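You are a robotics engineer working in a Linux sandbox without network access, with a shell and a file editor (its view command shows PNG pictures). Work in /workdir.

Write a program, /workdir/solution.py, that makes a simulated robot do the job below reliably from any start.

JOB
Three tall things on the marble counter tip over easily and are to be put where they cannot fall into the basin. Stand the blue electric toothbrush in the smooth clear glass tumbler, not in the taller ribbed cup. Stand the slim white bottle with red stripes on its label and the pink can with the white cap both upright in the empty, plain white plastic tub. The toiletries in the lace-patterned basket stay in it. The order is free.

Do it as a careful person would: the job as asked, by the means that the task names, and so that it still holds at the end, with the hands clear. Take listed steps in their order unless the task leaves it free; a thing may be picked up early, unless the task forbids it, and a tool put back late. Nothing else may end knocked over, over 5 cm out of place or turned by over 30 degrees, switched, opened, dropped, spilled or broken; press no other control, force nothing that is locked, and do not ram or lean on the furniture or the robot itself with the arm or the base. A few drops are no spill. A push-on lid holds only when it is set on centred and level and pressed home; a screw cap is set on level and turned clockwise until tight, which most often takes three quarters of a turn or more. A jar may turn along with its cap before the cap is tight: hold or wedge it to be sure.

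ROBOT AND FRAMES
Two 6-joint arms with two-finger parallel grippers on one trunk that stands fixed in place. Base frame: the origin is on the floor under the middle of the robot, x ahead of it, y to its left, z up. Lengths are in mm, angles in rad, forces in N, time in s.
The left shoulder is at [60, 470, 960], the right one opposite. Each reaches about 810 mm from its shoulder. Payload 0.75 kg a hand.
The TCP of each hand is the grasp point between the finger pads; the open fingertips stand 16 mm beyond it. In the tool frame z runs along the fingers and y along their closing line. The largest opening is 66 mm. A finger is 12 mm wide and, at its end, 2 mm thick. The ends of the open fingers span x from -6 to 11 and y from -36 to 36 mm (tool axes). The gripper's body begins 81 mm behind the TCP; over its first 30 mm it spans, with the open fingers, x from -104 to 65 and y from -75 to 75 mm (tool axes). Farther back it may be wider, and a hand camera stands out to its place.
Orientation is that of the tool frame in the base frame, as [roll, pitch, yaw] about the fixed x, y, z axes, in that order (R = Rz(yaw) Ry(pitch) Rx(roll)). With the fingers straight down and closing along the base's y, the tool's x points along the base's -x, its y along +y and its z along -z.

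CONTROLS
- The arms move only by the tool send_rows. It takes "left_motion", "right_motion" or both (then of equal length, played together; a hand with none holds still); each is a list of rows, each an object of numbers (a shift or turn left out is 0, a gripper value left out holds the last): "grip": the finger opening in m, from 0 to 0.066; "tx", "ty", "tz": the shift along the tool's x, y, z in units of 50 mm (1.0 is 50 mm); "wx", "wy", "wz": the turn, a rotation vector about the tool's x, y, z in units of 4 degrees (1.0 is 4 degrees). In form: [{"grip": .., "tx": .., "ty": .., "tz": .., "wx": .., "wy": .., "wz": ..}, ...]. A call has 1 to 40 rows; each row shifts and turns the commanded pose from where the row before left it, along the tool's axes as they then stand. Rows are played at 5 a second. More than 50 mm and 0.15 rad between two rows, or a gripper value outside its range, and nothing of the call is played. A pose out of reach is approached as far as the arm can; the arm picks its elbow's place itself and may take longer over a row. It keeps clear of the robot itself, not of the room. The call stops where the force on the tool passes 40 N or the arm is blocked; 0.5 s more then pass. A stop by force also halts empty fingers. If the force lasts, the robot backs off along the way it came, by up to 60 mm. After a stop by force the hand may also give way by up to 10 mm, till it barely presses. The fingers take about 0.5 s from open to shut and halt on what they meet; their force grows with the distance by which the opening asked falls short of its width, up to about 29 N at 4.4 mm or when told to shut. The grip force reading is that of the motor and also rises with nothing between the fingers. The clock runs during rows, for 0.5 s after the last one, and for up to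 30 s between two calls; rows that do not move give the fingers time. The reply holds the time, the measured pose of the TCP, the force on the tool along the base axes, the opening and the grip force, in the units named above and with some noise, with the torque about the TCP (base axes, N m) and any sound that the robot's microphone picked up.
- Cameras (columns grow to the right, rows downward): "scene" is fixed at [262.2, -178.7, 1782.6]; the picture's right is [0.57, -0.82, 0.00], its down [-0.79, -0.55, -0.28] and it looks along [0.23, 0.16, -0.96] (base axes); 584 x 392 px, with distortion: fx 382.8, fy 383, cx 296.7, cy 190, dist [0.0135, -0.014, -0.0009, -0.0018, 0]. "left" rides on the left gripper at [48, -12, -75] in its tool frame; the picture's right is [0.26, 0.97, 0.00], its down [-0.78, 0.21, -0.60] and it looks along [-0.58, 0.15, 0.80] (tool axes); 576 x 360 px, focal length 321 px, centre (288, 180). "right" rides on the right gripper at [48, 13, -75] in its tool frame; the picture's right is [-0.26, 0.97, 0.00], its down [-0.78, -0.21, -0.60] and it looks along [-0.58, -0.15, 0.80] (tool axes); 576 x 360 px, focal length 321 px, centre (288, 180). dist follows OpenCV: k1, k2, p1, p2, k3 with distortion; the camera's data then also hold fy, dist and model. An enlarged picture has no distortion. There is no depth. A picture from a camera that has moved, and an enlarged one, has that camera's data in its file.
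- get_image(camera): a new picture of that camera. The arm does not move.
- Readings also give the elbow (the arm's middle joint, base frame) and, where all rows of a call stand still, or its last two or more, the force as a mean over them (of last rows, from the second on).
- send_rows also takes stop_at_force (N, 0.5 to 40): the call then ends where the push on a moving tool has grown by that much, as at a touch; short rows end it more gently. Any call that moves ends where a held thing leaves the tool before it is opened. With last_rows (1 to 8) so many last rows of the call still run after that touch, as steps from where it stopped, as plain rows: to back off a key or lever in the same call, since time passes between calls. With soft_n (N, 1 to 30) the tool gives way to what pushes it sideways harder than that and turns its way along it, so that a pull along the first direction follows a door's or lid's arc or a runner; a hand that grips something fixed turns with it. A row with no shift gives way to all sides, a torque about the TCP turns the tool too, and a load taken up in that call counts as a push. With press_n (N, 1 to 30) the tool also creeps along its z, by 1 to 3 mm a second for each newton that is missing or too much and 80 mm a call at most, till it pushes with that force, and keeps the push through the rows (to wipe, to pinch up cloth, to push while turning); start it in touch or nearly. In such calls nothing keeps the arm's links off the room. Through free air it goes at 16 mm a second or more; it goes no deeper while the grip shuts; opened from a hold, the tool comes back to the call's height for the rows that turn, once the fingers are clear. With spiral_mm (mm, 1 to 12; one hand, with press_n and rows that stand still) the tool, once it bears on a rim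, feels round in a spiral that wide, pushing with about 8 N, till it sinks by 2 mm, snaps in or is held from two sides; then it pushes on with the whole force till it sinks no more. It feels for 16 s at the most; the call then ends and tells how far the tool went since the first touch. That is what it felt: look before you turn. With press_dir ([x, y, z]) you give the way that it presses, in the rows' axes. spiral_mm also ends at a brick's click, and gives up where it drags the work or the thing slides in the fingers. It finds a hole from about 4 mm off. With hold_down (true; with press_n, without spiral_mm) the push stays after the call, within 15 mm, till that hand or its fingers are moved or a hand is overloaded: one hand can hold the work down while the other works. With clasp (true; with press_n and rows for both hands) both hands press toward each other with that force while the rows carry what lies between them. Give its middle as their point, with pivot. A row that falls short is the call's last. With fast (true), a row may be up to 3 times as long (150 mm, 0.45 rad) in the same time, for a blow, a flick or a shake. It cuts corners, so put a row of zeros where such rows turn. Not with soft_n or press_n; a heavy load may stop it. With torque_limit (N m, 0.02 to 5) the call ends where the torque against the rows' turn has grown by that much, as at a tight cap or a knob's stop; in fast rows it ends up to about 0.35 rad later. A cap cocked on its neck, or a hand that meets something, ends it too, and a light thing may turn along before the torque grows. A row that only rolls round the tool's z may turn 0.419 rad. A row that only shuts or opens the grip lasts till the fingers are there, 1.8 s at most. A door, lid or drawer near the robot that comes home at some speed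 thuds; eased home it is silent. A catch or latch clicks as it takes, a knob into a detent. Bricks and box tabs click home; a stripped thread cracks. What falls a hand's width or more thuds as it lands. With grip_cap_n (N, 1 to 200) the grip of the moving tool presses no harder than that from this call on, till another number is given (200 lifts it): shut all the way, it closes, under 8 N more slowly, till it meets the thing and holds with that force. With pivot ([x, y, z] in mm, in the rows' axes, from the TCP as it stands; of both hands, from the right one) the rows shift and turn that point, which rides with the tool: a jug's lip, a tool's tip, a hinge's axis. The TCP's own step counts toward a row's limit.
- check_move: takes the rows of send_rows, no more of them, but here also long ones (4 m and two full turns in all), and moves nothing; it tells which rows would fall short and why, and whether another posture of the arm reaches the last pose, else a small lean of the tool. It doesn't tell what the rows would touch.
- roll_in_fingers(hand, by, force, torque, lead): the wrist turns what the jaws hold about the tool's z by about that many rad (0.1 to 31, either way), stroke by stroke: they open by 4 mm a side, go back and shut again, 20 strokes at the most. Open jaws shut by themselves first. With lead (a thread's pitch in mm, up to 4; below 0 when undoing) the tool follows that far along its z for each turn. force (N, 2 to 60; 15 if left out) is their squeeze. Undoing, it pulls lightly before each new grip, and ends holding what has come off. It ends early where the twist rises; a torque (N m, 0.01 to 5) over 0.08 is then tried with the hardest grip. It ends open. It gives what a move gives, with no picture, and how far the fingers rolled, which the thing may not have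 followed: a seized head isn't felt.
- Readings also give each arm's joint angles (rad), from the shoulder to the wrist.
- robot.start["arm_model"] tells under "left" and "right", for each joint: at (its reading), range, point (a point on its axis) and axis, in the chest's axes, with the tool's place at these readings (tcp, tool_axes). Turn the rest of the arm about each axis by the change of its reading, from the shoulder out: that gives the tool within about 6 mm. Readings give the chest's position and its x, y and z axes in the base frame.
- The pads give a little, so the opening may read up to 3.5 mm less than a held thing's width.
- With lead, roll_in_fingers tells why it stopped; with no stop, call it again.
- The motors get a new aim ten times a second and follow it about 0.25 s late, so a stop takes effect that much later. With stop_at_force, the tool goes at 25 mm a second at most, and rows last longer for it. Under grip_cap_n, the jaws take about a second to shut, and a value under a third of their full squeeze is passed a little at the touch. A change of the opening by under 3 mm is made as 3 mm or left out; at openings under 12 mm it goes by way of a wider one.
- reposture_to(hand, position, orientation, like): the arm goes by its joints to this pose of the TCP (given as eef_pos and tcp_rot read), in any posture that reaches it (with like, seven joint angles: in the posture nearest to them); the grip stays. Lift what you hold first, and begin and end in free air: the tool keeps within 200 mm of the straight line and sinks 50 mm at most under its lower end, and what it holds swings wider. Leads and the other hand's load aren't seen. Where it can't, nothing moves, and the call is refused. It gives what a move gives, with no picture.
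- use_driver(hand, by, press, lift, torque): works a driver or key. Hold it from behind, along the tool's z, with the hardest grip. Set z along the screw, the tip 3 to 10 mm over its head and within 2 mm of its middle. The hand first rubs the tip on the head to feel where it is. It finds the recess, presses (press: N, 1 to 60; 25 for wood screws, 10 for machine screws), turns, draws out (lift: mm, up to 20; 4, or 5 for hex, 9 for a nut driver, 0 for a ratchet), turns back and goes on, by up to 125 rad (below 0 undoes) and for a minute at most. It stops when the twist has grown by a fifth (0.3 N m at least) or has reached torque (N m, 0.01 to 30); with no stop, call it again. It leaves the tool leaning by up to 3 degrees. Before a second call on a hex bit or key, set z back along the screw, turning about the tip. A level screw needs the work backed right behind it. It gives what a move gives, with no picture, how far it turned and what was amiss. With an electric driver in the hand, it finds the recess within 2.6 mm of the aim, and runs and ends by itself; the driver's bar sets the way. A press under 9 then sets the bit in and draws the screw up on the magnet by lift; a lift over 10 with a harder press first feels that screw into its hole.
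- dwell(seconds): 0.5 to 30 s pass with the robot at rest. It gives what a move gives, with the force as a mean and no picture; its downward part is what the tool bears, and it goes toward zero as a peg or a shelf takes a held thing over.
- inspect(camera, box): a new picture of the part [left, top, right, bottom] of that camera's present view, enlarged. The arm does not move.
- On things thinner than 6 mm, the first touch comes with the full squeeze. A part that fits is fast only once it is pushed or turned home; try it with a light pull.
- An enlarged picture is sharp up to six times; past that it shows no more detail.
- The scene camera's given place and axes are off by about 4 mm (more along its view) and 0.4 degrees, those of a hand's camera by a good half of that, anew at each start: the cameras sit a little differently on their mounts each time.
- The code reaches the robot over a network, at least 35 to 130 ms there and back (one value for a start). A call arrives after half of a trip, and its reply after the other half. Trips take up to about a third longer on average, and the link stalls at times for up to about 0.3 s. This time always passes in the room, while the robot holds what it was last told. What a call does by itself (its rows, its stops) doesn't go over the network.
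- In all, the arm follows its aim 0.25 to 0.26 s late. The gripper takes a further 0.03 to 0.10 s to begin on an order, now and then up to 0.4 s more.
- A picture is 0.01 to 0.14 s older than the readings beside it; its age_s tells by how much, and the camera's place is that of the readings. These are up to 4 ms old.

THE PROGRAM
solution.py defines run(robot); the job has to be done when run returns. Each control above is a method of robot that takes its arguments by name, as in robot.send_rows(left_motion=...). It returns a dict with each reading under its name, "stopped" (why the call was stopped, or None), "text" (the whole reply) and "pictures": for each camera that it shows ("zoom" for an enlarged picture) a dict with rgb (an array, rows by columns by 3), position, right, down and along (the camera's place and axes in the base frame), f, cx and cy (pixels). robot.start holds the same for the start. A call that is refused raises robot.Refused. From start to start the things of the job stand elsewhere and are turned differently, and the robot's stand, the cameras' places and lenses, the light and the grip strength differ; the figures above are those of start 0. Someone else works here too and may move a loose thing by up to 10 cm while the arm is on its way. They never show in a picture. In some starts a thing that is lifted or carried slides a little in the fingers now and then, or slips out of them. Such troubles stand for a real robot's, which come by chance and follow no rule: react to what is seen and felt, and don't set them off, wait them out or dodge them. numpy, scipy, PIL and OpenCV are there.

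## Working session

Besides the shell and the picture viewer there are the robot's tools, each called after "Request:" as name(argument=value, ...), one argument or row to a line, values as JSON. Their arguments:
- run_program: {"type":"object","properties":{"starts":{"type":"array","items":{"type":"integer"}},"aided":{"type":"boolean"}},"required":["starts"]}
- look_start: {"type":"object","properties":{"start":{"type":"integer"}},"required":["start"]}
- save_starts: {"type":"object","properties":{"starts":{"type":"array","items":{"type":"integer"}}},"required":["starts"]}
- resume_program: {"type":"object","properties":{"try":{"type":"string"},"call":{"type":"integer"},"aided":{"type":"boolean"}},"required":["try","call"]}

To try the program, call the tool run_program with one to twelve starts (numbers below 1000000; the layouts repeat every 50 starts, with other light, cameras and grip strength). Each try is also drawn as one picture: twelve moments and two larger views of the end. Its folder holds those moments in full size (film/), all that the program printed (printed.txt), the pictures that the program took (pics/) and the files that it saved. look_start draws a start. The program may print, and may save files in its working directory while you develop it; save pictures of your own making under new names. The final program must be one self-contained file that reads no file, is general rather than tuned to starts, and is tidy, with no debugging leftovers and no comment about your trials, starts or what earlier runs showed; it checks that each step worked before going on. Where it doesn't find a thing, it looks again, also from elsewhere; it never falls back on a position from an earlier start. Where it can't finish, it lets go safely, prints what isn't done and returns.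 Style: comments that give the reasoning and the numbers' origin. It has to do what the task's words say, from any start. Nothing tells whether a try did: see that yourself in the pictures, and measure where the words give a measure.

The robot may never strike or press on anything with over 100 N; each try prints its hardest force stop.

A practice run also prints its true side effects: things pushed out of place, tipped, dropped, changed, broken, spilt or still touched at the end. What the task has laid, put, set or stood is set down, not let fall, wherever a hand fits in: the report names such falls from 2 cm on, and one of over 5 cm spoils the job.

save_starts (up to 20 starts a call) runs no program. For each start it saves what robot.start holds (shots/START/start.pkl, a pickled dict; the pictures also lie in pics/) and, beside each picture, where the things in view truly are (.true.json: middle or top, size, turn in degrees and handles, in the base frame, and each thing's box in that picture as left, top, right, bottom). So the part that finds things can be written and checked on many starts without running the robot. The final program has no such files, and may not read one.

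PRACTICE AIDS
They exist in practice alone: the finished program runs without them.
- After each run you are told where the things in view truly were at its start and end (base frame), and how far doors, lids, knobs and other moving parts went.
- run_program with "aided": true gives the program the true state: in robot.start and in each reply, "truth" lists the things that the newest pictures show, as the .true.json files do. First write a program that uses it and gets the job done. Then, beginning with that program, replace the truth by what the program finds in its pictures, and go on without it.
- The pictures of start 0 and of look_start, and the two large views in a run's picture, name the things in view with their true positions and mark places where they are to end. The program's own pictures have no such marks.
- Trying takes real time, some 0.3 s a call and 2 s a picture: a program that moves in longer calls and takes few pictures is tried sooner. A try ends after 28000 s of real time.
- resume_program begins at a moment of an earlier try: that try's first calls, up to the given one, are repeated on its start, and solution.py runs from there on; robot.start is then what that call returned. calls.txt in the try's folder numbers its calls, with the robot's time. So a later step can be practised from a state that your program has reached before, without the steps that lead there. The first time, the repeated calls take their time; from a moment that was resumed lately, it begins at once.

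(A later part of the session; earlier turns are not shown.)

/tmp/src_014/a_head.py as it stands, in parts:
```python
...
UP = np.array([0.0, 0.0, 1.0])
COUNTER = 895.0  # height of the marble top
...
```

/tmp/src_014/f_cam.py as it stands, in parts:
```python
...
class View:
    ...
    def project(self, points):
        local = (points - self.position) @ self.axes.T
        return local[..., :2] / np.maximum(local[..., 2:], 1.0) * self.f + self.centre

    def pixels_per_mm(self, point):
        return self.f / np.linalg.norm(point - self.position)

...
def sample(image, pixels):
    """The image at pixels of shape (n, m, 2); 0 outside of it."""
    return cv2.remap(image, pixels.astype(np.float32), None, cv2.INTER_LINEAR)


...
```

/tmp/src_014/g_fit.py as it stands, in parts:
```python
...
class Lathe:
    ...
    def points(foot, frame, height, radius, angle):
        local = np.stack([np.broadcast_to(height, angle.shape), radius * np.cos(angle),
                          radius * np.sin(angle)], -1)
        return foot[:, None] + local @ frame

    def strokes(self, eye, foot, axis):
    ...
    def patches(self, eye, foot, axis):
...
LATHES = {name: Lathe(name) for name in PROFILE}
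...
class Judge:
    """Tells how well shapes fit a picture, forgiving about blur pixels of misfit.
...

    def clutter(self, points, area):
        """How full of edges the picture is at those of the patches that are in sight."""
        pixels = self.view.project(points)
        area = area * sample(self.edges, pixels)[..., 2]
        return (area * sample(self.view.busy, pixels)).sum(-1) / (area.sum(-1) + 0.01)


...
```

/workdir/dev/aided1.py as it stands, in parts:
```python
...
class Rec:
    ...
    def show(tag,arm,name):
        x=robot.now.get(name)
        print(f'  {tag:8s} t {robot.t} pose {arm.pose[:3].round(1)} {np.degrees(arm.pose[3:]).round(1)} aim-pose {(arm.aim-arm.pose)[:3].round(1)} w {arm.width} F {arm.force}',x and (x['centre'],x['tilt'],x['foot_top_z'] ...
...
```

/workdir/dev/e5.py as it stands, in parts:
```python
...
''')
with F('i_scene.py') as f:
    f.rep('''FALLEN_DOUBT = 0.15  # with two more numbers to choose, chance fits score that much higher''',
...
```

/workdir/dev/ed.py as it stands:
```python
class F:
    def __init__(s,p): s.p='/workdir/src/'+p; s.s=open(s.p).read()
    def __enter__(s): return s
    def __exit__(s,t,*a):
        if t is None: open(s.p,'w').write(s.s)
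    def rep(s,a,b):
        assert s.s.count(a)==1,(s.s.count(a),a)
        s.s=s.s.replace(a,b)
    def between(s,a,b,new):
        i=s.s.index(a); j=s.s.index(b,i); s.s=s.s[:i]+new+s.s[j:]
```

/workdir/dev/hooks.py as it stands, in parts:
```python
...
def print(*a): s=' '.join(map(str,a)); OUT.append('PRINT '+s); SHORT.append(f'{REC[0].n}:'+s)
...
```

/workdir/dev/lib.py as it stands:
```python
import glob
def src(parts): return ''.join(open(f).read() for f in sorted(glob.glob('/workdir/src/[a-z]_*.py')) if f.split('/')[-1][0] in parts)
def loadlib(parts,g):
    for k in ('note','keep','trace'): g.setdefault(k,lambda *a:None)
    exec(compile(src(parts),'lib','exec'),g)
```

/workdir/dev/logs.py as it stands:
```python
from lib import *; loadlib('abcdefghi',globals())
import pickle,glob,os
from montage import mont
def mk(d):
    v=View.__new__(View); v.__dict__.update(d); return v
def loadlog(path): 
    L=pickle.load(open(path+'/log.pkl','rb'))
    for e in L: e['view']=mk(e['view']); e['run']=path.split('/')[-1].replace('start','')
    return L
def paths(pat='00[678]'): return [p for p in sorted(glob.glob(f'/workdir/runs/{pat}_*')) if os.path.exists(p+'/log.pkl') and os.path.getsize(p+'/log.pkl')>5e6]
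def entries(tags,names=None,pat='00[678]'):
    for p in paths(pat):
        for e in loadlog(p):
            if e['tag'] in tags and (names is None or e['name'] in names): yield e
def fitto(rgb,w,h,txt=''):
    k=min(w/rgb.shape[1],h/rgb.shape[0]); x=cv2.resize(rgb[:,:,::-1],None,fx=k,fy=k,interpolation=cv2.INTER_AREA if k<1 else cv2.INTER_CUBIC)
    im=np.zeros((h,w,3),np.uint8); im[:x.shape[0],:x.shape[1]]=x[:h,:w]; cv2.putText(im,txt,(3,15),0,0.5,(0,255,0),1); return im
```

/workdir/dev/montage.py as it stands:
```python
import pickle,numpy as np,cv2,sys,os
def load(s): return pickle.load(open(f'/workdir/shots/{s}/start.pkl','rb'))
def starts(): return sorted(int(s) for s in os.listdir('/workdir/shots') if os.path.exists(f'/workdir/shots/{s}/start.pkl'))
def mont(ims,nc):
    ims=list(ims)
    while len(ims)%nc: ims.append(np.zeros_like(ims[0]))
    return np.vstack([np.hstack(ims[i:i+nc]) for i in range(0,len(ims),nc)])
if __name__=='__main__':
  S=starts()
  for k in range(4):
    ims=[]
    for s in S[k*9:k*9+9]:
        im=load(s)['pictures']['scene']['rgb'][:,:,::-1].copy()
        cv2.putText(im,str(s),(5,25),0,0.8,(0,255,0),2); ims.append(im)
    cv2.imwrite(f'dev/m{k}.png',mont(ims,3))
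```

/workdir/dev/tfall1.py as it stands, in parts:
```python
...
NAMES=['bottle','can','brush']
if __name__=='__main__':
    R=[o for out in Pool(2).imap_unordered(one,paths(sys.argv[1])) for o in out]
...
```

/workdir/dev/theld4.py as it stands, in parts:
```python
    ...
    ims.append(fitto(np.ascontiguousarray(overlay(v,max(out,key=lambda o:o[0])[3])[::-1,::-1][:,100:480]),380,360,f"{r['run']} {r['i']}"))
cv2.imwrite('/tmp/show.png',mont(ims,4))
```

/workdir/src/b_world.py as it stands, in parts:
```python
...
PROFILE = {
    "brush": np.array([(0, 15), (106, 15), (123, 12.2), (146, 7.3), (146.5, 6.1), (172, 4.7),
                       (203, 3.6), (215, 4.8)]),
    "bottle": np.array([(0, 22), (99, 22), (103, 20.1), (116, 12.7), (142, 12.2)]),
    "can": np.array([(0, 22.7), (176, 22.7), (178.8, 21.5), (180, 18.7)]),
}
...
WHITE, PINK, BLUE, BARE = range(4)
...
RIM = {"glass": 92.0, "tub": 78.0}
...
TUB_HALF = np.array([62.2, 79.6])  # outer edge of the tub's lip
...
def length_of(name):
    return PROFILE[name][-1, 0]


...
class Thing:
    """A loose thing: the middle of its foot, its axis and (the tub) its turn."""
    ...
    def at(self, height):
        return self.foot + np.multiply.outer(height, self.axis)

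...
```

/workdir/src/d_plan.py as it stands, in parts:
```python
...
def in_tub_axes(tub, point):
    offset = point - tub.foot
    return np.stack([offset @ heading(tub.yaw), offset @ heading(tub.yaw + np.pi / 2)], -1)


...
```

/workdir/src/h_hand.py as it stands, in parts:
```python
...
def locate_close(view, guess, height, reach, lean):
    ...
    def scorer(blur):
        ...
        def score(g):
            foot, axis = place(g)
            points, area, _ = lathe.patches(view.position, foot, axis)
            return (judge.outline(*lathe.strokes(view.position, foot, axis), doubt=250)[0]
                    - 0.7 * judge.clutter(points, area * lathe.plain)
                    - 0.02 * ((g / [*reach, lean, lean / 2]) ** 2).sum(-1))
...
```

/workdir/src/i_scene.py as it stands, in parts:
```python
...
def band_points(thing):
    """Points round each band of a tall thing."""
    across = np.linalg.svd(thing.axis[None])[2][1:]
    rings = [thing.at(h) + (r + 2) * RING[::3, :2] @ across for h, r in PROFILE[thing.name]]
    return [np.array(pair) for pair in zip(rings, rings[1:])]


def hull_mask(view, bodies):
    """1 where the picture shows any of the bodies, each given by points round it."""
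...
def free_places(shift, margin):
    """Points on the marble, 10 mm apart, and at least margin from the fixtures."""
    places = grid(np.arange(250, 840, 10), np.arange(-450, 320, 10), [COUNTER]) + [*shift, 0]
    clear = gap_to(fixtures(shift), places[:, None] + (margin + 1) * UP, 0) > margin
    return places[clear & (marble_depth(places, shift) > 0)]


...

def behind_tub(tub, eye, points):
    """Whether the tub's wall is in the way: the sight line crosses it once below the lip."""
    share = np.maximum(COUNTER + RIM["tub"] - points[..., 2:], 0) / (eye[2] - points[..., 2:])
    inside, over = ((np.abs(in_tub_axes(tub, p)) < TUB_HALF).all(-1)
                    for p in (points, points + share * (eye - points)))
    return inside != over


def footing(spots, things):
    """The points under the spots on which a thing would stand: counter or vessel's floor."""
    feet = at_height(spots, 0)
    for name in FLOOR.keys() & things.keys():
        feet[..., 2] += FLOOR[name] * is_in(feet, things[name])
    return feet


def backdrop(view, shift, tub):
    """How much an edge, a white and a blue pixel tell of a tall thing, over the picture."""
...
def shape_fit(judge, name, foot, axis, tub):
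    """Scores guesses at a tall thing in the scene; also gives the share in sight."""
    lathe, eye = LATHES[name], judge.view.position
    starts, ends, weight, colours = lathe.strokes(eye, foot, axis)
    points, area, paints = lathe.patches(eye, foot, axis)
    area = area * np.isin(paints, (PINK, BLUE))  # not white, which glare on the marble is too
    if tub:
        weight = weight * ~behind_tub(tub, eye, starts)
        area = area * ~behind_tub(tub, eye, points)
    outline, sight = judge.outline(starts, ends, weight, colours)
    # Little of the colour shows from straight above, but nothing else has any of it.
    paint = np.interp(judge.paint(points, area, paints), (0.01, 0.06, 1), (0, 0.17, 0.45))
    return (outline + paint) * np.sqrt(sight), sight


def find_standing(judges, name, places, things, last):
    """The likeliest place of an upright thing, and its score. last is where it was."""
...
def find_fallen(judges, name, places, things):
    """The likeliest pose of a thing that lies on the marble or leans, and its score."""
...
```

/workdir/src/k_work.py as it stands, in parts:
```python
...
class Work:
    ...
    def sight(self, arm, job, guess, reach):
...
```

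```bash
cd /workdir/dev; cat > /tmp/an.py <<'E'
import pickle,numpy as np,sys
R=pickle.load(open(sys.argv[1],'rb'))
np.set_printoptions(suppress=True,precision=2,linewidth=200)
for n in ('bottle','can','brush'):
    S=[r for r in R if r['n']==n and r['tilt']<15]
    print('==',n,len(S),'standing; qs pct',np.percentile([r['qs'] for r in S],[0,2,10,50]),'wrong place',[(r['run'],r['i'],round(r['qs'],2),round(r['ds'])) for r in S if r['ds']>25])
    for r in sorted(S,key=lambda r:r['qs']-r['qf'])[:16 if n=='bottle' else 3]: print(f"  {r['run']:8s} {r['i']:3d} qs {r['qs']:.2f} qf {r['qf']:.2f} df {r['df']:.0f} gap {r['gap']:.0f}",r['f'][0].round(),r['f'][1])
    print(' ghosts with gap>-12', np.percentile([r['qf'] for r in S if r['gap']>-12],[50,90,100]))
    print(' fallen:')
    for r in R:
        if r['n']==n and r['tilt']>=15: print(f"  {r['run']:8s} {r['i']:3d} tilt {r['tilt']} z {r['c'][2]} qs {r['qs']:.2f} ds {r['ds']:.0f} qf {r['qf']:.2f} df {r['df']:.0f} gap {r['gap']:.0f}",r['now'])
E
python /tmp/an.py /tmp/fall1.pkl
```

```text
== bottle 243 standing; qs pct [0.24 0.27 0.32 0.4 ] wrong place [('011_26', 39, np.float64(0.34), 29)]
  015_18     0 qs 0.45 qf 0.51 df 147 gap 0 [417. -31. 917.] [0.99 0.11 0.  ]
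  015_18     4 qs 0.47 qf 0.51 df 147 gap 0 [417. -31. 917.] [0.99 0.11 0.  ]
  015_18     2 qs 0.48 qf 0.52 df 147 gap 0 [417. -31. 917.] [0.99 0.11 0.  ]
  015_9     31 qs 0.27 qf 0.29 df 103 gap 0 [443.  73. 917.] [0.99 0.13 0.  ]
  015_9     44 qs 0.27 qf 0.27 df 103 gap 0 [443.  73. 917.] [0.99 0.13 0.  ]
  011_30    22 qs 0.47 qf 0.43 df 105 gap 0 [385. -28. 917.] [1.   0.05 0.  ]
  011_22    35 qs 0.45 qf 0.41 df 67 gap 0 [426.  33. 917.] [ 1.   -0.07  0.  ]
  015_9      0 qs 0.43 qf 0.37 df 107 gap 0 [462.  75. 917.] [0.99 0.14 0.  ]
  015_18    20 qs 0.47 qf 0.40 df 152 gap 0 [548. -16. 917.] [-0.99 -0.12  0.  ]
  012_30    17 qs 0.49 qf 0.41 df 84 gap 0 [602. -57. 917.] [-1. -0.  0.]
  011_22    48 qs 0.52 qf 0.44 df 71 gap -27 [427. -91. 917.] [ 1.   -0.08  0.  ]
  014_14    31 qs 0.31 qf 0.23 df 109 gap -25 [557.  20. 917.] [-0.01 -1.    0.  ]
  015_18    33 qs 0.48 qf 0.40 df 149 gap 0 [554. -15. 917.] [-0.99 -0.12  0.  ]
  012_30     9 qs 0.49 qf 0.40 df 83 gap 0 [602. -57. 917.] [-1. -0.  0.]
  011_19    53 qs 0.31 qf 0.21 df 87 gap -23 [554.  80. 917.] [-0.47 -0.88  0.  ]
  014_14    19 qs 0.31 qf 0.21 df 109 gap -25 [557.  20. 917.] [-0.01 -1.    0.  ]
 ghosts with gap>-12 [0.23 0.4  0.52]
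 fallen:
  012_52    28 tilt 90 z 917.0 qs 0.24 ds 262 qf 0.48 df 3 gap 0 True
  012_52    34 tilt 90 z 917.0 qs 0.24 ds 262 qf 0.48 df 3 gap 0 True
  012_52    43 tilt 90 z 917.0 qs 0.24 ds 262 qf 0.48 df 3 gap 0 True
  012_52    58 tilt 90 z 917.0 qs 0.28 ds 153 qf 0.48 df 3 gap 0 True
  012_52    61 tilt 90 z 917.0 qs 0.28 ds 153 qf 0.48 df 3 gap 0 True
  012_52    64 tilt 90 z 917.0 qs 0.28 ds 153 qf 0.49 df 3 gap 0 True
  012_52    67 tilt 90 z 917.0 qs 0.28 ds 153 qf 0.48 df 3 gap 0 True
  014_12    33 tilt 90 z 22.0 qs 0.22 ds 1506 qf 0.18 df 1435 gap -25 True
  014_12    46 tilt 90 z 22.0 qs 0.22 ds 1506 qf 0.18 df 1463 gap -9 True
  014_12    56 tilt 90 z 22.0 qs 0.21 ds 1506 qf 0.19 df 1435 gap -25 True
  014_12    66 tilt 90 z 22.0 qs 0.22 ds 1566 qf 0.18 df 1463 gap -9 True
  014_12    77 tilt 90 z 22.0 qs 0.21 ds 1566 qf 0.18 df 1463 gap -9 True
  014_12    88 tilt 90 z 22.0 qs 0.21 ds 1566 qf 0.18 df 1463 gap -9 True
  014_12   101 tilt 90 z 22.0 qs 0.21 ds 1566 qf 0.18 df 1463 gap -9 True
  014_12   112 tilt 90 z 22.0 qs 0.21 ds 1566 qf 0.18 df 1463 gap -9 True
  014_12   122 tilt 90 z 22.0 qs 0.21 ds 1566 qf 0.18 df 1463 gap -9 True
  014_12   134 tilt 90 z 22.0 qs 0.22 ds 1506 qf 0.15 df 1458 gap -10 True
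  014_12   145 tilt 90 z 22.0 qs 0.22 ds 1506 qf 0.15 df 1452 gap -11 True
  014_12   150 tilt 90 z 22.0 qs 0.22 ds 1506 qf 0.15 df 1452 gap -11 True
  014_12   153 tilt 90 z 22.0 qs 0.22 ds 1506 qf 0.15 df 1452 gap -11 True
  014_12   156 tilt 90 z 22.0 qs 0.22 ds 1506 qf 0.15 df 1468 gap -20 True
  014_12   159 tilt 90 z 22.0 qs 0.22 ds 1506 qf 0.16 df 1452 gap -12 True
  014_5      7 tilt 90 z 22.0 qs 0.23 ds 1046 qf 0.19 df 962 gap -19 True
  014_5     23 tilt 90 z 22.0 qs 0.21 ds 1138 qf 0.18 df 961 gap -20 True
  014_5     37 tilt 90 z 22.0 qs 0.26 ds 1138 qf 0.19 df 962 gap -20 True
  014_5     39 tilt 90 z 22.0 qs 0.25 ds 1138 qf 0.19 df 962 gap -20 True
  014_5     41 tilt 90 z 22.0 qs 0.26 ds 1138 qf 0.19 df 962 gap -19 True
  014_5     43 tilt 90 z 22.0 qs 0.26 ds 1138 qf 0.18 df 962 gap -19 True
  014_2     20 tilt 90 z 22.0 qs 0.20 ds 1084 qf 0.16 df 990 gap -17 True
  014_2     26 tilt 90 z 22.0 qs 0.22 ds 1084 qf 0.20 df 1029 gap -16 True
  014_2     42 tilt 90 z 22.0 qs 0.23 ds 1084 qf 0.13 df 1025 gap -16 True
  014_2     45 tilt 90 z 22.0 qs 0.23 ds 1084 qf 0.13 df 1026 gap -16 True
  014_2     48 tilt 90 z 22.0 qs 0.23 ds 1084 qf 0.13 df 1029 gap -35 True
  014_2     51 tilt 90 z 22.0 qs 0.23 ds 1084 qf 0.13 df 1026 gap -16 True
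  014_7     33 tilt 90 z 917.0 qs 0.22 ds 164 qf 0.54 df 9 gap 0 True
  014_7     47 tilt 90 z 917.0 qs 0.22 ds 207 qf 0.42 df 9 gap 0 True
  015_15    20 tilt 90 z 917.0 qs 0.21 ds 251 qf 0.31 df 8 gap 0 True
== can 49 standing; qs pct [0.64 0.67 0.71 0.8 ] wrong place []
  011_30     0 qs 0.71 qf 0.34 df 250 gap 6 [534. 105. 913.] [ 0.01 -0.8   0.6 ]
  013_30     0 qs 0.71 qf 0.34 df 250 gap 6 [534. 106. 913.] [ 0.01 -0.8   0.6 ]
  012_30     0 qs 0.71 qf 0.34 df 250 gap 6 [534. 105. 913.] [ 0.01 -0.8   0.6 ]
 ghosts with gap>-12 [0.28 0.34 0.38]
 fallen:
  014_0     20 tilt 90 z 918.0 qs 0.44 ds 67 qf 0.66 df 4 gap 1 True
  014_0     32 tilt 90 z 918.0 qs 0.44 ds 67 qf 0.67 df 4 gap 1 True
  014_0     33 tilt 90 z 918.0 qs 0.43 ds 67 qf 0.68 df 4 gap 1 True
  014_0     34 tilt 90 z 918.0 qs 0.44 ds 67 qf 0.68 df 4 gap 1 True
  014_0     35 tilt 90 z 918.0 qs 0.43 ds 67 qf 0.67 df 4 gap 1 True
  014_14    19 tilt 90 z 917.0 qs 0.44 ds 69 qf 0.76 df 7 gap 1 True
== brush 49 standing; qs pct [0.34 0.47 0.56 0.72] wrong place []
  015_11     0 qs 0.34 qf 0.06 df 235 gap -8 [ 340. -160.  910.] [0.5  0.86 0.  ]
  015_3      0 qs 0.49 qf 0.19 df 124 gap -2 [ 497. -213.  910.] [0.35 0.94 0.  ]
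  011_31     0 qs 0.58 qf 0.23 df 137 gap -18 [425. -54. 910.] [0.22 0.98 0.  ]
 ghosts with gap>-12 [0.26 0.49 0.58]
 fallen:
  011_29    39 tilt 38 z 831.0 qs 0.16 ds 400 qf 0.17 df 100 gap 0 True
  011_29    43 tilt 38 z 831.0 qs 0.16 ds 400 qf 0.17 df 100 gap 0 True
  011_29    47 tilt 38 z 831.0 qs 0.16 ds 401 qf 0.17 df 105 gap 0 True
  011_29    51 tilt 38 z 831.0 qs 0.16 ds 400 qf 0.17 df 105 gap 0 True
  011_29    55 tilt 38 z 831.0 qs 0.16 ds 401 qf 0.20 df 169 gap 0 True
  011_29    59 tilt 38 z 831.0 qs 0.16 ds 401 qf 0.17 df 160 gap -12 True
  011_29    63 tilt 38 z 831.0 qs 0.16 ds 400 qf 0.17 df 100 gap 0 True
  011_29    67 tilt 38 z 831.0 qs 0.16 ds 401 qf 0.17 df 100 gap 0 True
  011_29    71 tilt 38 z 831.0 qs 0.15 ds 400 qf 0.20 df 169 gap 0 True
  014_1     37 tilt 90 z 910.0 qs 0.43 ds 95 qf 0.78 df 4 gap -5 True
```

```bash
cd /workdir/dev; python - <<'E'
import pickle,numpy as np
R=pickle.load(open('/tmp/fall1.pkl','rb'))
S=[r for r in R if r['n']=='bottle' and r['tilt']<15]
print(sorted((round(float(r['qs']),2),r['run']) for r in S if r['i']==0))
print([(round(float(r['qs']),2),r['run'],r['i'],r['c'][2]) for r in S if r['qs']<0.32])
E
cat tfalse.py | head -30; cat cache_scene.py | head -30
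```

```text
[(0.31, '011_28'), (0.34, '013_59'), (0.37, '011_24'), (0.39, '015_3'), (0.39, '015_4'), (0.4, '011_25'), (0.4, '014_5'), (0.4, '015_11'), (0.41, '012_57'), (0.42, '011_20'), (0.42, '012_35'), (0.42, '013_58'), (0.42, '015_20'), (0.43, '015_9'), (0.44, '011_26'), (0.44, '012_33'), (0.44, '012_56'), (0.44, '013_56'), (0.44, '013_60'), (0.44, '014_0'), (0.44, '014_2'), (0.44, '014_7'), (0.44, '015_8'), (0.45, '013_53'), (0.45, '015_13'), (0.45, '015_18'), (0.46, '012_34'), (0.46, '014_1'), (0.46, '014_12'), (0.46, '014_14'), (0.47, '011_19'), (0.47, '011_30'), (0.47, '011_31'), (0.47, '012_19'), (0.47, '012_30'), (0.47, '012_54'), (0.47, '013_30'), (0.47, '014_17'), (0.48, '012_32'), (0.49, '011_29'), (0.49, '012_29'), (0.49, '013_29'), (0.49, '015_15'), (0.5, '011_27'), (0.52, '011_22'), (0.53, '011_21'), (0.53, '012_52'), (0.53, '012_55'), (0.53, '013_52')]
[(0.31, '011_19', 32, np.float64(970.0)), (0.31, '011_19', 35, np.float64(970.0)), (0.31, '011_19', 38, np.float64(970.0)), (0.31, '011_19', 41, np.float64(970.0)), (0.31, '011_19', 44, np.float64(970.0)), (0.31, '011_19', 47, np.float64(970.0)), (0.31, '011_19', 50, np.float64(970.0)), (0.31, '011_19', 53, np.float64(970.0)), (0.27, '011_24', 55, np.float64(970.0)), (0.31, '011_28', 0, np.float64(966.0)), (0.31, '011_28', 13, np.float64(966.0)), (0.31, '011_28', 26, np.float64(966.0)), (0.27, '012_34', 13, np.float64(970.0)), (0.3, '014_14', 12, np.float64(970.0)), (0.31, '014_14', 19, np.float64(970.0)), (0.31, '014_14', 31, np.float64(970.0)), (0.26, '015_15', 47, np.float64(970.0)), (0.26, '015_15', 54, np.float64(970.0)), (0.24, '015_15', 71, np.float64(970.0)), (0.29, '015_4', 41, np.float64(970.0)), (0.27, '015_9', 31, np.float64(970.0)), (0.27, '015_9', 44, np.float64(970.0))]
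from thand import *
import logs
E=[e for e in pickle.load(open('/tmp/hand.pkl','rb')) if e['tag'] in('pre','mid')]
for cfg in sys.argv[2:]:
    exec(cfg,logs.__dict__); out=cfg
    for n in sys.argv[1].split(','):
        Q=[];F=[]
        for e in E:
            if e['name']!=n: continue
            v=mk(e['view']); T=e['truth'][n]; g=Thing(n,np.array([*T['centre'][:2],895.]),UP); y=e['poses'][e['side']][3]
            t,q=locate_close(v,g,(33,24,25),0.12); Q.append(q)
            f=[]
            for s in (1,-1):
                t2,q2=locate_close(v,Thing(n,t.foot+s*62*heading(y+np.pi/2),UP),(25,24,25),0.12)
                if np.linalg.norm(t2.at(130)-t.at(130))>22: f.append(q2)
            F.append(max(f+[0]))
        Q,F=np.array(Q),np.array(F)
        out+=f'\n  {n:6s} true {np.sort(Q)[:4].round(2)} mean {Q.mean():.2f} false {np.sort(F)[-4:].round(2)} mean {F.mean():.2f} margin {np.sort(Q-F)[:3].round(2)}'
    print(out,flush=True)
from logs import *
import sys
E=[dict(e,view={k:e['view'].__dict__[k] for k in('rgb','position','axes','f','centre','size')}) for e in entries(['survey','pre_scene','hover_scene'])]
pickle.dump(E,open('/tmp/scene.pkl','wb')); print(len(E))
```

```bash
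cd /workdir/dev; cat > /tmp/v.py <<'E'
import sys; sys.path.insert(0,'/workdir/dev')
from logs import *
from thand import overlay
R=pickle.load(open('/tmp/fall1.pkl','rb'))
ims=[]
for run,i,kind in [('011_28',0,'s'),('013_59',0,'s'),('011_24',0,'s'),('015_3',0,'s'),('015_15',47,'s'),('015_9',31,'s'),('012_34',13,'s'),('015_15',20,'f'),('012_52',28,'s'),('012_52',58,'s'),('014_5',37,'s'),('014_12',33,'s'),('011_30',22,'f'),('011_22',35,'f'),('011_26',39,'s')]:
    r=next(r for r in R if r['run']==run and r['i']==i and r['n']=='bottle')
    e=loadlog('/workdir/runs/'+run.replace('_','_start'))[i]; v=e['view']
    t=Thing('bottle',r['s'],UP) if kind=='s' else Thing('bottle',*r['f'])
    c=v.project(t.at(70)).astype(int); h=int(110*v.pixels_per_mm(t.foot))
    a=np.pad(v.rgb,((h,h),(h,h),(0,0)))[c[1]:c[1]+2*h,c[0]:c[0]+2*h]; a=cv2.resize(a,(320,320),interpolation=cv2.INTER_CUBIC).copy()
    s,_,w,_=LATHES['bottle'].strokes(v.position,t.foot[None],t.axis[None])
    for p,ww in zip(v.project(s[0]),w[0]):
        if ww: cv2.circle(a,tuple(((p-c+h)*160/h).astype(int)),1,(0,255,0),-1)
    ims.append(fitto(a,320,320,f"{run} {i} {r['qs'] if kind=='s' else r['qf']:.2f}"))
cv2.imwrite('/tmp/show.png',mont(ims,5))
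E
python /tmp/v.py
```

```text
(no output)
```

View /tmp/show.png

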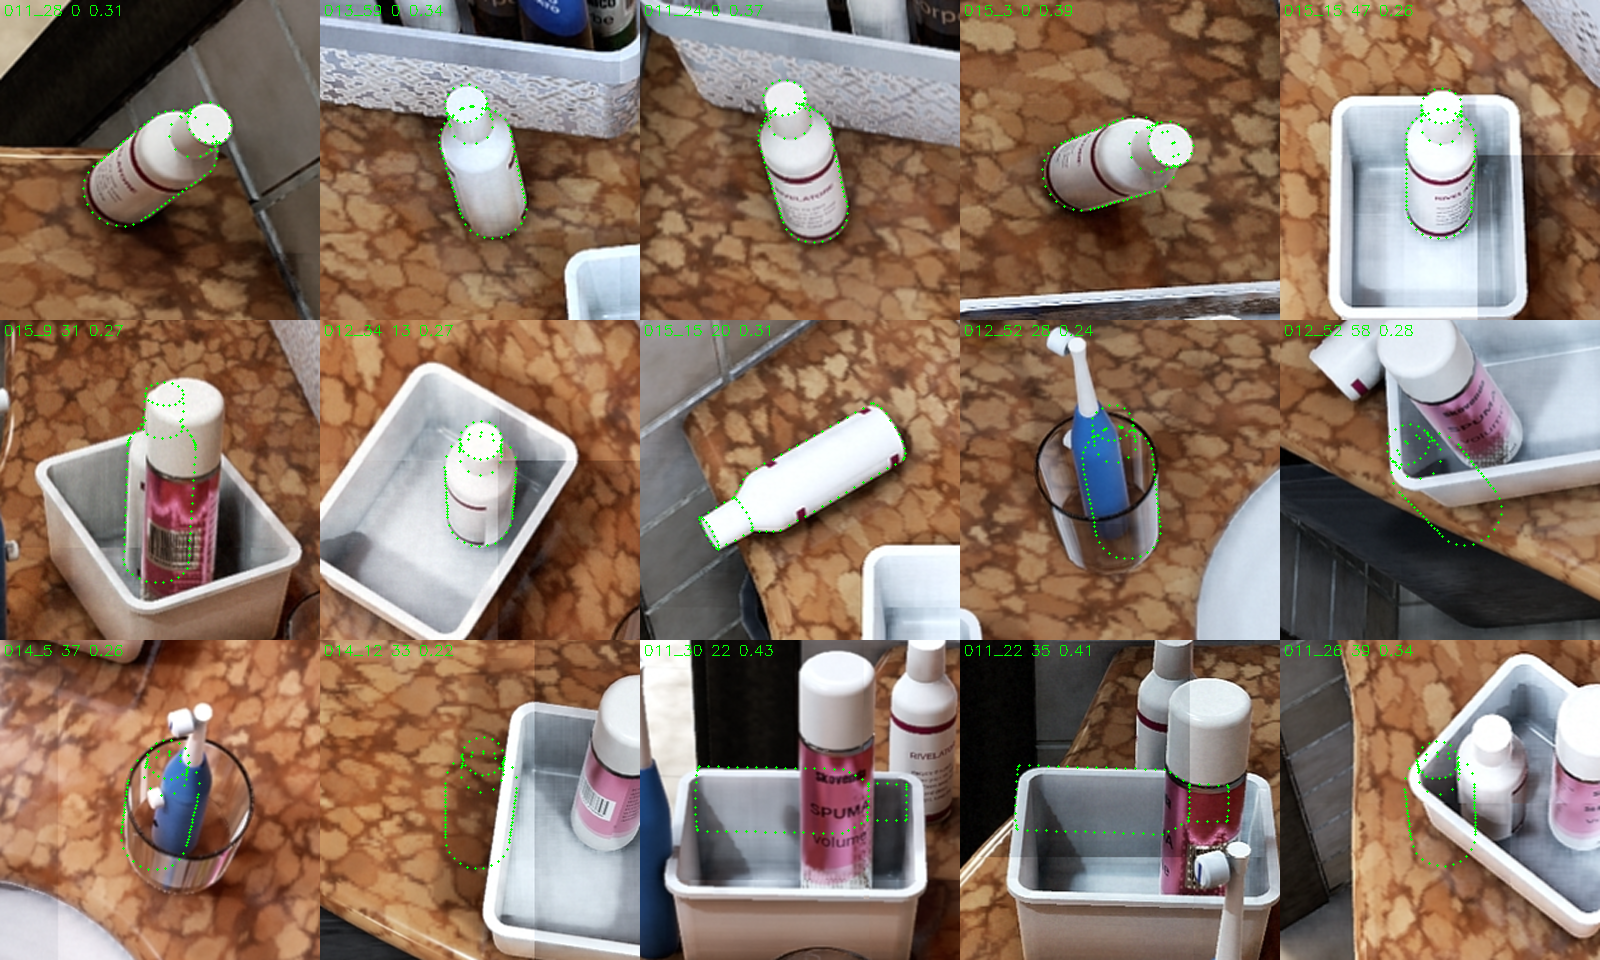

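```bash
cd /workdir/dev; cp -r ../src /tmp/src_015; cat > e6.py <<'E'
from ed import F
with F('g_fit.py') as f:
    f.rep('''    def clutter(self, points, area):
        """How full of edges the picture is at those of the patches that are in sight."""
        pixels = self.view.project(points)
        area = area * sample(self.edges, pixels)[..., 2]
        return (area * sample(self.view.busy, pixels)).sum(-1) / (area.sum(-1) + 0.01)
''','''    def mean(self, image, points, area):
        """The mean of a map over those of the patches that are in sight."""
        pixels = self.view.project(points)
        area = area * sample(self.edges, pixels)[..., 2]
        return (area * sample(image, pixels)).sum(-1) / (area.sum(-1) + 0.01)
''')
    f.rep('judge.clutter(points, area * lathe.plain)','judge.mean(view.busy, points, area * lathe.plain)')
with F('i_scene.py') as f:
    f.between('def behind_tub(','def footing(','''def behind_tub(tub, eye, points):
    """Whether the tub's wall hides points, or its lip's edges might be taken for theirs."""
    share = np.maximum(COUNTER + RIM["tub"] - points[..., 2:], 0) / (eye[2] - points[..., 2:])
    # How far inside the lip's outer edge they are, and the sight line is at the lip's height.
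    inside, over = ((TUB_HALF - np.abs(in_tub_axes(tub, p))).min(-1)
                    for p in (points, points + share * (eye - points)))
    return (share[..., 0] > 0) & np.where(inside > 0, over < 10, over > -6)


''')
    f.rep('''    area = area * np.isin(paints, (PINK, BLUE))  # not white, which glare on the marble is too
    if tub:''','''    if tub:''')
    f.rep('''    # Little of the colour shows from straight above, but nothing else has any of it.
    paint = np.interp(judge.paint(points, area, paints), (0.01, 0.06, 1), (0, 0.17, 0.45))
    return (outline + paint) * np.sqrt(sight), sight
''','''    # Little of the pink or blue shows from straight above, but nothing else has any of it.
    paint = judge.paint(points, area * np.isin(paints, (PINK, BLUE)), paints)
    paint = np.interp(paint, (0.01, 0.06, 1), (0, 0.17, 0.45))
    # White proves nothing, as glare is white too; but marble in its place speaks against.
    white = area * (paints == WHITE)
    marble = judge.mean(judge.view.marble, points, white) * white.sum(-1) / (area.sum(-1) + 0.01)
    return (outline + paint - MK * marble) * np.sqrt(sight), sight
''')
E
python e6.py; cat > tfall2.py <<'E'
# real and ghost scores, standing and fallen, with no memory
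from logs import *
import logs,sys
from multiprocessing import Pool
cv2.setNumThreads(1)
logs.MK=float(sys.argv[2])
R0=pickle.load(open('/tmp/fall1.pkl','rb'))
want={}
for r in R0:
    key=(r['run'],r['n'],tuple((r['c']/30).round()) if r['c'][2]>800 else 0,r['qf']>0.25 and r['tilt']<15)
    if r['n']=='bottle' or r['tilt']>15 or r['run'][:3] in('011','015'): want.setdefault(key,r)
def one(run):
    out=[]; L=loadlog('/workdir/runs/'+run.replace('_','_start'))
    for r in [r for r in want.values() if r['run']==run]:
        e=L[r['i']]; n=r['n']; v=e['view']; shift=e['shift']; c=r['c']; h=length_of(n)/2
        th={k:Thing(*t) for k,t in e['things'].items()}; ves={k:th[k] for k in RIM}
        w=backdrop(v,shift,ves['tub']); places=free_places(shift,10); blurs=2*v.pixels_per_mm(places.mean(0)),0.8
        seen=1.0
        oth={k:t for k,t in th.items() if k in PROFILE and k!=n and (n=='bottle' or k!='bottle')}
        for t in oth.values(): seen=seen*(1-hull_mask(v,band_points(t)))
        J=[Judge(v,b,*w,seen) for b in blurs]; things={**ves,**oth}
        s,qs=find_standing(J,n,places,things,None)
        o=dict(run=run,i=r['i'],n=n,tilt=r['tilt'],c=c,qs=qs,s=s.foot,ds=np.linalg.norm(s.at(h)-c),old=(r['qs'],r['qf']))
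        if n=='bottle' or r['tilt']>15:
            f,qf=find_fallen(J,n,places,things); o.update(qf=qf,f=(f.foot,f.axis),df=np.linalg.norm(f.at(h)-c))
        real=s if o['ds']<25 else f if o.get('df',99)<25 else None
        if real:
            seen=seen*(1-cv2.dilate(hull_mask(v,band_points(real)),np.ones((9,9)))); J=[Judge(v,b,*w,seen) for b in blurs]
            g,qg=find_standing(J,n,places,things,None); o.update(qg=qg,g=g.foot)
        else: o.update(qg=qs,g=s.foot)
        out.append(o)
    return out
if __name__=='__main__':
    R=[o for out in Pool(2).imap_unordered(one,sorted({r['run'] for r in want.values()})) for o in out]
    pickle.dump(R,open(sys.argv[1],'wb')); print(len(R))
E
cat > an2.py <<'E'
import pickle,numpy as np,sys
R=pickle.load(open(sys.argv[1],'rb'))
np.set_printoptions(suppress=True,precision=2,linewidth=200)
def l(S,k,m,rev=False): return ' '.join(f"{r['run']}#{r['i']}:{r[k]:.2f}" for r in sorted(S,key=lambda r:r[k],reverse=rev)[:m])
for n in ('bottle','can','brush'):
    A=[r for r in R if r['n']==n]; S=[r for r in A if r['tilt']<15]
    print('==',n,len(S),'wrong place',l([r for r in S if r['ds']>25],'qs',9))
    print(' real on counter',l([r for r in S if r['c'][2]<={'bottle':967,'can':986,'brush':1003}[n]],'qs',8))
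    print(' real in vessel',l([r for r in S if r['c'][2]>{'bottle':967,'can':986,'brush':1003}[n]],'qs',8))
    print(' standing ghosts',l(A,'qg',8,True))
    print(' fallen ghosts',l([r for r in A if r.get('df',0)>70],'qf',8,True))
    print(' fallen fits on a standing one',l([r for r in S if r.get('df',99)<=70],'qf',8,True))
    print(' real fallen',l([r for r in A if r['tilt']>15 and r['df']<25],'qf',8),'| as standing',l([r for r in A if r['tilt']>15 and r['df']<25],'qs',8))
E
(time python tfall2.py /tmp/fall2.pkl 0.35) > /tmp/fall2.log 2>&1 &
for i in $(seq 57); do [ -s /tmp/fall2.log ] && break; sleep 10; done; cat /tmp/fall2.log
```

```text
160

real	8m9.017s
user	15m55.492s
sys	0m3.998sTraceback (most recent call last):
  File "/workdir/dev/e6.py", line 14, in <module>
    f.rep('judge.clutter(points, area * lathe.plain)','judge.mean(view.busy, points, area * lathe.plain)')
    ~~~~~^^^^^^^^^^^^^^^^^^^^^^^^^^^^^^^^^^^^^^^^^^^^^^^^^^^^^^^^^^^^^^^^^^^^^^^^^^^^^^^^^^^^^^^^^^^^^^^^^
  File "/workdir/dev/ed.py", line 7, in rep
    assert s.s.count(a)==1,(s.s.count(a),a)
           ^^^^^^^^^^^^^^^
AssertionError: (0, 'judge.clutter(points, area * lathe.plain)')
```

```bash
cd /workdir/dev; python an2.py /tmp/fall2.pkl; cp /tmp/fall2.pkl /tmp/fall2_base.pkl; cat ed.py; grep -n "clutter(" ../src/*.py; diff -r ../src /tmp/src_015
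```

```text
== bottle 107 wrong place 011_26#39:0.34
 real on counter 011_28#0:0.31 013_59#0:0.34 011_24#0:0.37 015_3#0:0.39 015_4#0:0.39 015_11#0:0.40 015_15#32:0.40 011_25#0:0.40
 real in vessel 015_15#47:0.26 012_34#13:0.27 011_24#55:0.27 014_14#12:0.30 011_19#32:0.31 013_29#15:0.33 012_19#40:0.33 013_52#27:0.33
 standing ghosts 011_26#39:0.34 015_16#41:0.31 014_14#12:0.31 012_19#40:0.30 015_6#22:0.29 011_19#32:0.29 012_35#18:0.29 013_58#47:0.29
 fallen ghosts 015_18#0:0.51 011_22#48:0.44 015_18#48:0.39 015_9#0:0.37 013_30#0:0.36 011_30#0:0.36 012_30#0:0.36 015_9#14:0.29
 fallen fits on a standing one 011_22#0:0.41 011_27#0:0.28 012_34#0:0.25 012_57#39:0.25 012_55#0:0.25 012_32#0:0.25 013_52#0:0.23 014_14#0:0.23
 real fallen 015_15#20:0.31 014_7#47:0.42 012_52#28:0.48 014_7#33:0.54 | as standing 015_15#20:0.21 014_7#47:0.22 014_7#33:0.22 012_52#28:0.24
== can 21 wrong place 
 real on counter 011_28#0:0.64 015_18#0:0.67 015_15#0:0.68 015_9#0:0.71 011_30#0:0.71 011_24#0:0.72 011_21#0:0.74 015_3#0:0.76
 real in vessel 
 standing ghosts 015_4#0:0.55 011_20#0:0.46 015_20#0:0.46 015_15#0:0.44 011_25#0:0.44 011_19#0:0.44 011_30#0:0.43 015_3#0:0.41
 fallen ghosts 
 fallen fits on a standing one 
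 real fallen 014_0#20:0.66 014_14#19:0.76 | as standing 014_0#20:0.44 014_14#19:0.44
== brush 21 wrong place 
 real on counter 015_11#0:0.34 015_8#0:0.47 015_3#0:0.49 011_28#0:0.53 011_31#0:0.58 015_13#0:0.62 015_20#0:0.66 011_20#0:0.66
 real in vessel 
 standing ghosts 011_28#0:0.30 015_9#0:0.21 011_21#0:0.20 011_25#0:0.19 015_8#0:0.19 011_29#0:0.19 015_13#0:0.18 015_15#0:0.18
 fallen ghosts 011_29#39:0.17
 fallen fits on a standing one 
 real fallen 014_1#37:0.78 | as standing 014_1#37:0.43
class F:
    def __init__(s,p): s.p='/workdir/src/'+p; s.s=open(s.p).read()
    def __enter__(s): return s
    def __exit__(s,t,*a):
        if t is None: open(s.p,'w').write(s.s)
    def rep(s,a,b):
        assert s.s.count(a)==1,(s.s.count(a),a)
        s.s=s.s.replace(a,b)
    def between(s,a,b,new):
        i=s.s.index(a); j=s.s.index(b,i); s.s=s.s[:i]+new+s.s[j:]
../src/g_fit.py:148:    def clutter(self, points, area):
../src/h_hand.py:29:                    - 0.7 * judge.clutter(points, area * lathe.plain)
```

```bash
cd /workdir/dev; sed -i "s/^    f.rep('judge.clutter/with F('h_hand.py') as f:\n    f.rep('judge.clutter/" e6.py; python e6.py || exit; (time python tfall2.py /tmp/fall2.pkl 0.35) > /tmp/fall2.log 2>&1 &
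sleep 5; for i in $(seq 56); do [ -s /tmp/fall2.log ] && break; sleep 10; done; cat /tmp/fall2.log; python an2.py /tmp/fall2.pkl
```

```text
== bottle 107 wrong place 011_26#39:0.34
 real on counter 011_28#0:0.31 013_59#0:0.34 011_24#0:0.37 015_3#0:0.39 015_4#0:0.39 015_11#0:0.40 015_15#32:0.40 011_25#0:0.40
 real in vessel 015_15#47:0.26 012_34#13:0.27 011_24#55:0.27 014_14#12:0.30 011_19#32:0.31 013_29#15:0.33 012_19#40:0.33 013_52#27:0.33
 standing ghosts 011_26#39:0.34 015_16#41:0.31 014_14#12:0.31 012_19#40:0.30 015_6#22:0.29 011_19#32:0.29 012_35#18:0.29 013_58#47:0.29
 fallen ghosts 015_18#0:0.51 011_22#48:0.44 015_18#48:0.39 015_9#0:0.37 013_30#0:0.36 011_30#0:0.36 012_30#0:0.36 015_9#14:0.29
 fallen fits on a standing one 011_22#0:0.41 011_27#0:0.28 012_34#0:0.25 012_57#39:0.25 012_55#0:0.25 012_32#0:0.25 013_52#0:0.23 014_14#0:0.23
 real fallen 015_15#20:0.31 014_7#47:0.42 012_52#28:0.48 014_7#33:0.54 | as standing 015_15#20:0.21 014_7#47:0.22 014_7#33:0.22 012_52#28:0.24
== can 21 wrong place 
 real on counter 011_28#0:0.64 015_18#0:0.67 015_15#0:0.68 015_9#0:0.71 011_30#0:0.71 011_24#0:0.72 011_21#0:0.74 015_3#0:0.76
 real in vessel 
 standing ghosts 015_4#0:0.55 011_20#0:0.46 015_20#0:0.46 015_15#0:0.44 011_25#0:0.44 011_19#0:0.44 011_30#0:0.43 015_3#0:0.41
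 fallen ghosts 
 fallen fits on a standing one 
 real fallen 014_0#20:0.66 014_14#19:0.76 | as standing 014_0#20:0.44 014_14#19:0.44
== brush 21 wrong place 
 real on counter 015_11#0:0.34 015_8#0:0.47 015_3#0:0.49 011_28#0:0.53 011_31#0:0.58 015_13#0:0.62 015_20#0:0.66 011_20#0:0.66
 real in vessel 
 standing ghosts 011_28#0:0.30 015_9#0:0.21 011_21#0:0.20 011_25#0:0.19 015_8#0:0.19 011_29#0:0.19 015_13#0:0.18 015_15#0:0.18
 fallen ghosts 011_29#39:0.17
 fallen fits on a standing one 
 real fallen 014_1#37:0.78 | as standing 014_1#37:0.43
```

```bash
cd /workdir/dev; for i in $(seq 56); do [ -s /tmp/fall2.log ] && break; sleep 10; done; cat /tmp/fall2.log; python an2.py /tmp/fall2.pkl
```

```text
160

real	9m46.892s
user	19m5.292s
sys	0m4.620s
== bottle 107 wrong place 
 real on counter 011_28#0:0.22 013_59#0:0.34 015_8#0:0.36 015_11#0:0.36 015_3#0:0.37 011_25#0:0.37 011_24#0:0.37 012_35#0:0.38
 real in vessel 015_15#47:0.26 012_34#13:0.27 011_24#55:0.27 014_14#12:0.30 011_19#32:0.31 011_26#39:0.32 013_29#15:0.33 012_19#40:0.33
 standing ghosts 015_16#41:0.29 012_57#39:0.28 015_6#22:0.28 012_35#18:0.28 015_3#45:0.27 013_59#13:0.27 011_25#13:0.27 014_0#13:0.26
 fallen ghosts 015_15#0:0.15 015_9#0:0.12 015_4#26:0.08 011_28#0:0.07 015_4#0:0.07 015_11#0:0.07 012_30#56:0.06 013_30#0:0.06
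 fallen fits on a standing one 011_27#0:0.23 012_32#0:0.19 012_55#0:0.19 011_20#0:0.19 015_20#0:0.19 012_34#0:0.17 013_52#0:0.17 012_52#0:0.17
 real fallen 015_15#20:0.31 014_7#47:0.42 012_52#28:0.48 014_7#33:0.53 | as standing 015_15#20:0.13 012_52#28:0.15 014_7#33:0.18 014_7#47:0.18
== can 21 wrong place 
 real on counter 011_28#0:0.64 015_18#0:0.67 015_15#0:0.68 015_9#0:0.71 011_30#0:0.71 011_24#0:0.72 011_21#0:0.74 015_3#0:0.76
 real in vessel 
 standing ghosts 015_4#0:0.52 015_20#0:0.44 011_20#0:0.44 015_15#0:0.43 011_25#0:0.41 011_24#0:0.41 011_19#0:0.41 011_30#0:0.40
 fallen ghosts 
 fallen fits on a standing one 
 real fallen 014_0#20:0.67 014_14#19:0.76 | as standing 014_0#20:0.35 014_14#19:0.36
== brush 21 wrong place 
 real on counter 015_11#0:0.34 015_8#0:0.47 015_3#0:0.49 011_28#0:0.53 011_31#0:0.58 015_13#0:0.62 015_20#0:0.66 011_20#0:0.66
 real in vessel 
 standing ghosts 011_28#0:0.25 015_9#0:0.21 011_25#0:0.19 015_8#0:0.19 015_15#0:0.19 015_4#0:0.18 011_20#0:0.17 015_20#0:0.17
 fallen ghosts 011_29#39:0.16
 fallen fits on a standing one 
 real fallen 014_1#37:0.78 | as standing 014_1#37:0.37
```

```bash
cd /workdir/dev; cat > /tmp/v2.py <<'E'
import sys; sys.path.insert(0,'/workdir/dev')
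from logs import *
import logs
np.set_printoptions(suppress=True,precision=2,linewidth=200)
R=[r for r in pickle.load(open(sys.argv[1],'rb')) if r['n']=='bottle']
B={(r['run'],r['i']):r for r in pickle.load(open('/tmp/fall2_base.pkl','rb')) if r['n']=='bottle'}
ims=[]
sel=[(r,r['s'],r['qs']) for r in sorted([r for r in R if r['ds']<25 and r['c'][2]<968],key=lambda r:r['qs'])[:5]]+[(r,r['g'],r['qg']) for r in sorted(R,key=lambda r:-r['qg'])[:10]]
for r,foot,q in sel:
    e=loadlog('/workdir/runs/'+r['run'].replace('_','_start'))[r['i']]; v=e['view']
    t=Thing('bottle',foot,UP)
    c=v.project(t.at(70)).astype(int); h=int(110*v.pixels_per_mm(t.foot))
    a=np.pad(v.rgb,((h,h),(h,h),(0,0)))[c[1]:c[1]+2*h,c[0]:c[0]+2*h]; a=cv2.resize(a,(320,320),interpolation=cv2.INTER_CUBIC).copy()
    s,_,w,_=LATHES['bottle'].strokes(v.position,t.foot[None],t.axis[None])
    for p,ww in zip(v.project(s[0]),w[0]):
        if ww: cv2.circle(a,tuple(((p-c+h)*160/h).astype(int)),1,(0,255,0),-1)
    pts,area,_=LATHES['bottle'].patches(v.position,t.foot[None],t.axis[None]); red,blue,_=v.tints
    x=sample(red-blue,v.project(pts))[0]; o=np.argsort(x); cum=np.cumsum(area[0][o])
    m=(red-blue)[v.marble>0.5]
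    print(r['run'],r['i'],round(q,2),np.interp([.25,.5,.75,.9],cum,x[o]),'marble',np.percentile(m,[10,50,90]))
    ims.append(fitto(a,320,320,f"{r['run']} {r['i']} {q:.2f}"))
cv2.imwrite('/tmp/show.png',mont(ims,5))
E
python /tmp/v2.py /tmp/fall2.pkl
```

```text
011_28 0 0.22 [0.05 0.17 0.43 0.48] marble [0.5  0.78 1.14]
013_59 0 0.34 [-0.09 -0.04  0.04  0.13] marble [0.53 0.75 1.83]
015_8 0 0.36 [0.11 0.15 0.39 0.58] marble [0.48 0.93 2.  ]
015_11 0 0.36 [0.03 0.07 0.23 0.43] marble [0.53 0.79 1.91]
015_3 0 0.37 [-0.01  0.04  0.24  0.38] marble [0.5  0.71 0.97]
015_16 41 0.29 [-0.01  0.02  0.11  0.19] marble [0.61 0.82 1.07]
012_57 39 0.28 [-0.14 -0.07 -0.03  0.44] marble [0.47 0.63 0.85]
015_6 22 0.28 [-0.12 -0.04 -0.02 -0.01] marble [0.53 0.73 1.05]
012_35 18 0.28 [0.02 0.04 0.11 0.2 ] marble [0.55 0.8  1.06]
015_3 45 0.27 [-0.21 -0.05 -0.02  0.01] marble [0.5  0.7  0.96]
013_59 13 0.27 [-0.18 -0.15 -0.12 -0.1 ] marble [0.52 0.7  0.94]
011_25 13 0.27 [-0.07 -0.    0.04  0.11] marble [0.57 0.81 1.09]
014_0 13 0.26 [-0.08 -0.02 -0.    0.01] marble [0.57 0.78 1.06]
015_11 42 0.26 [-0.06 -0.02  0.    0.06] marble [0.52 0.76 1.84]
011_20 13 0.26 [-0.18 -0.14 -0.07  0.1 ] marble [0.46 0.63 0.84]
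```

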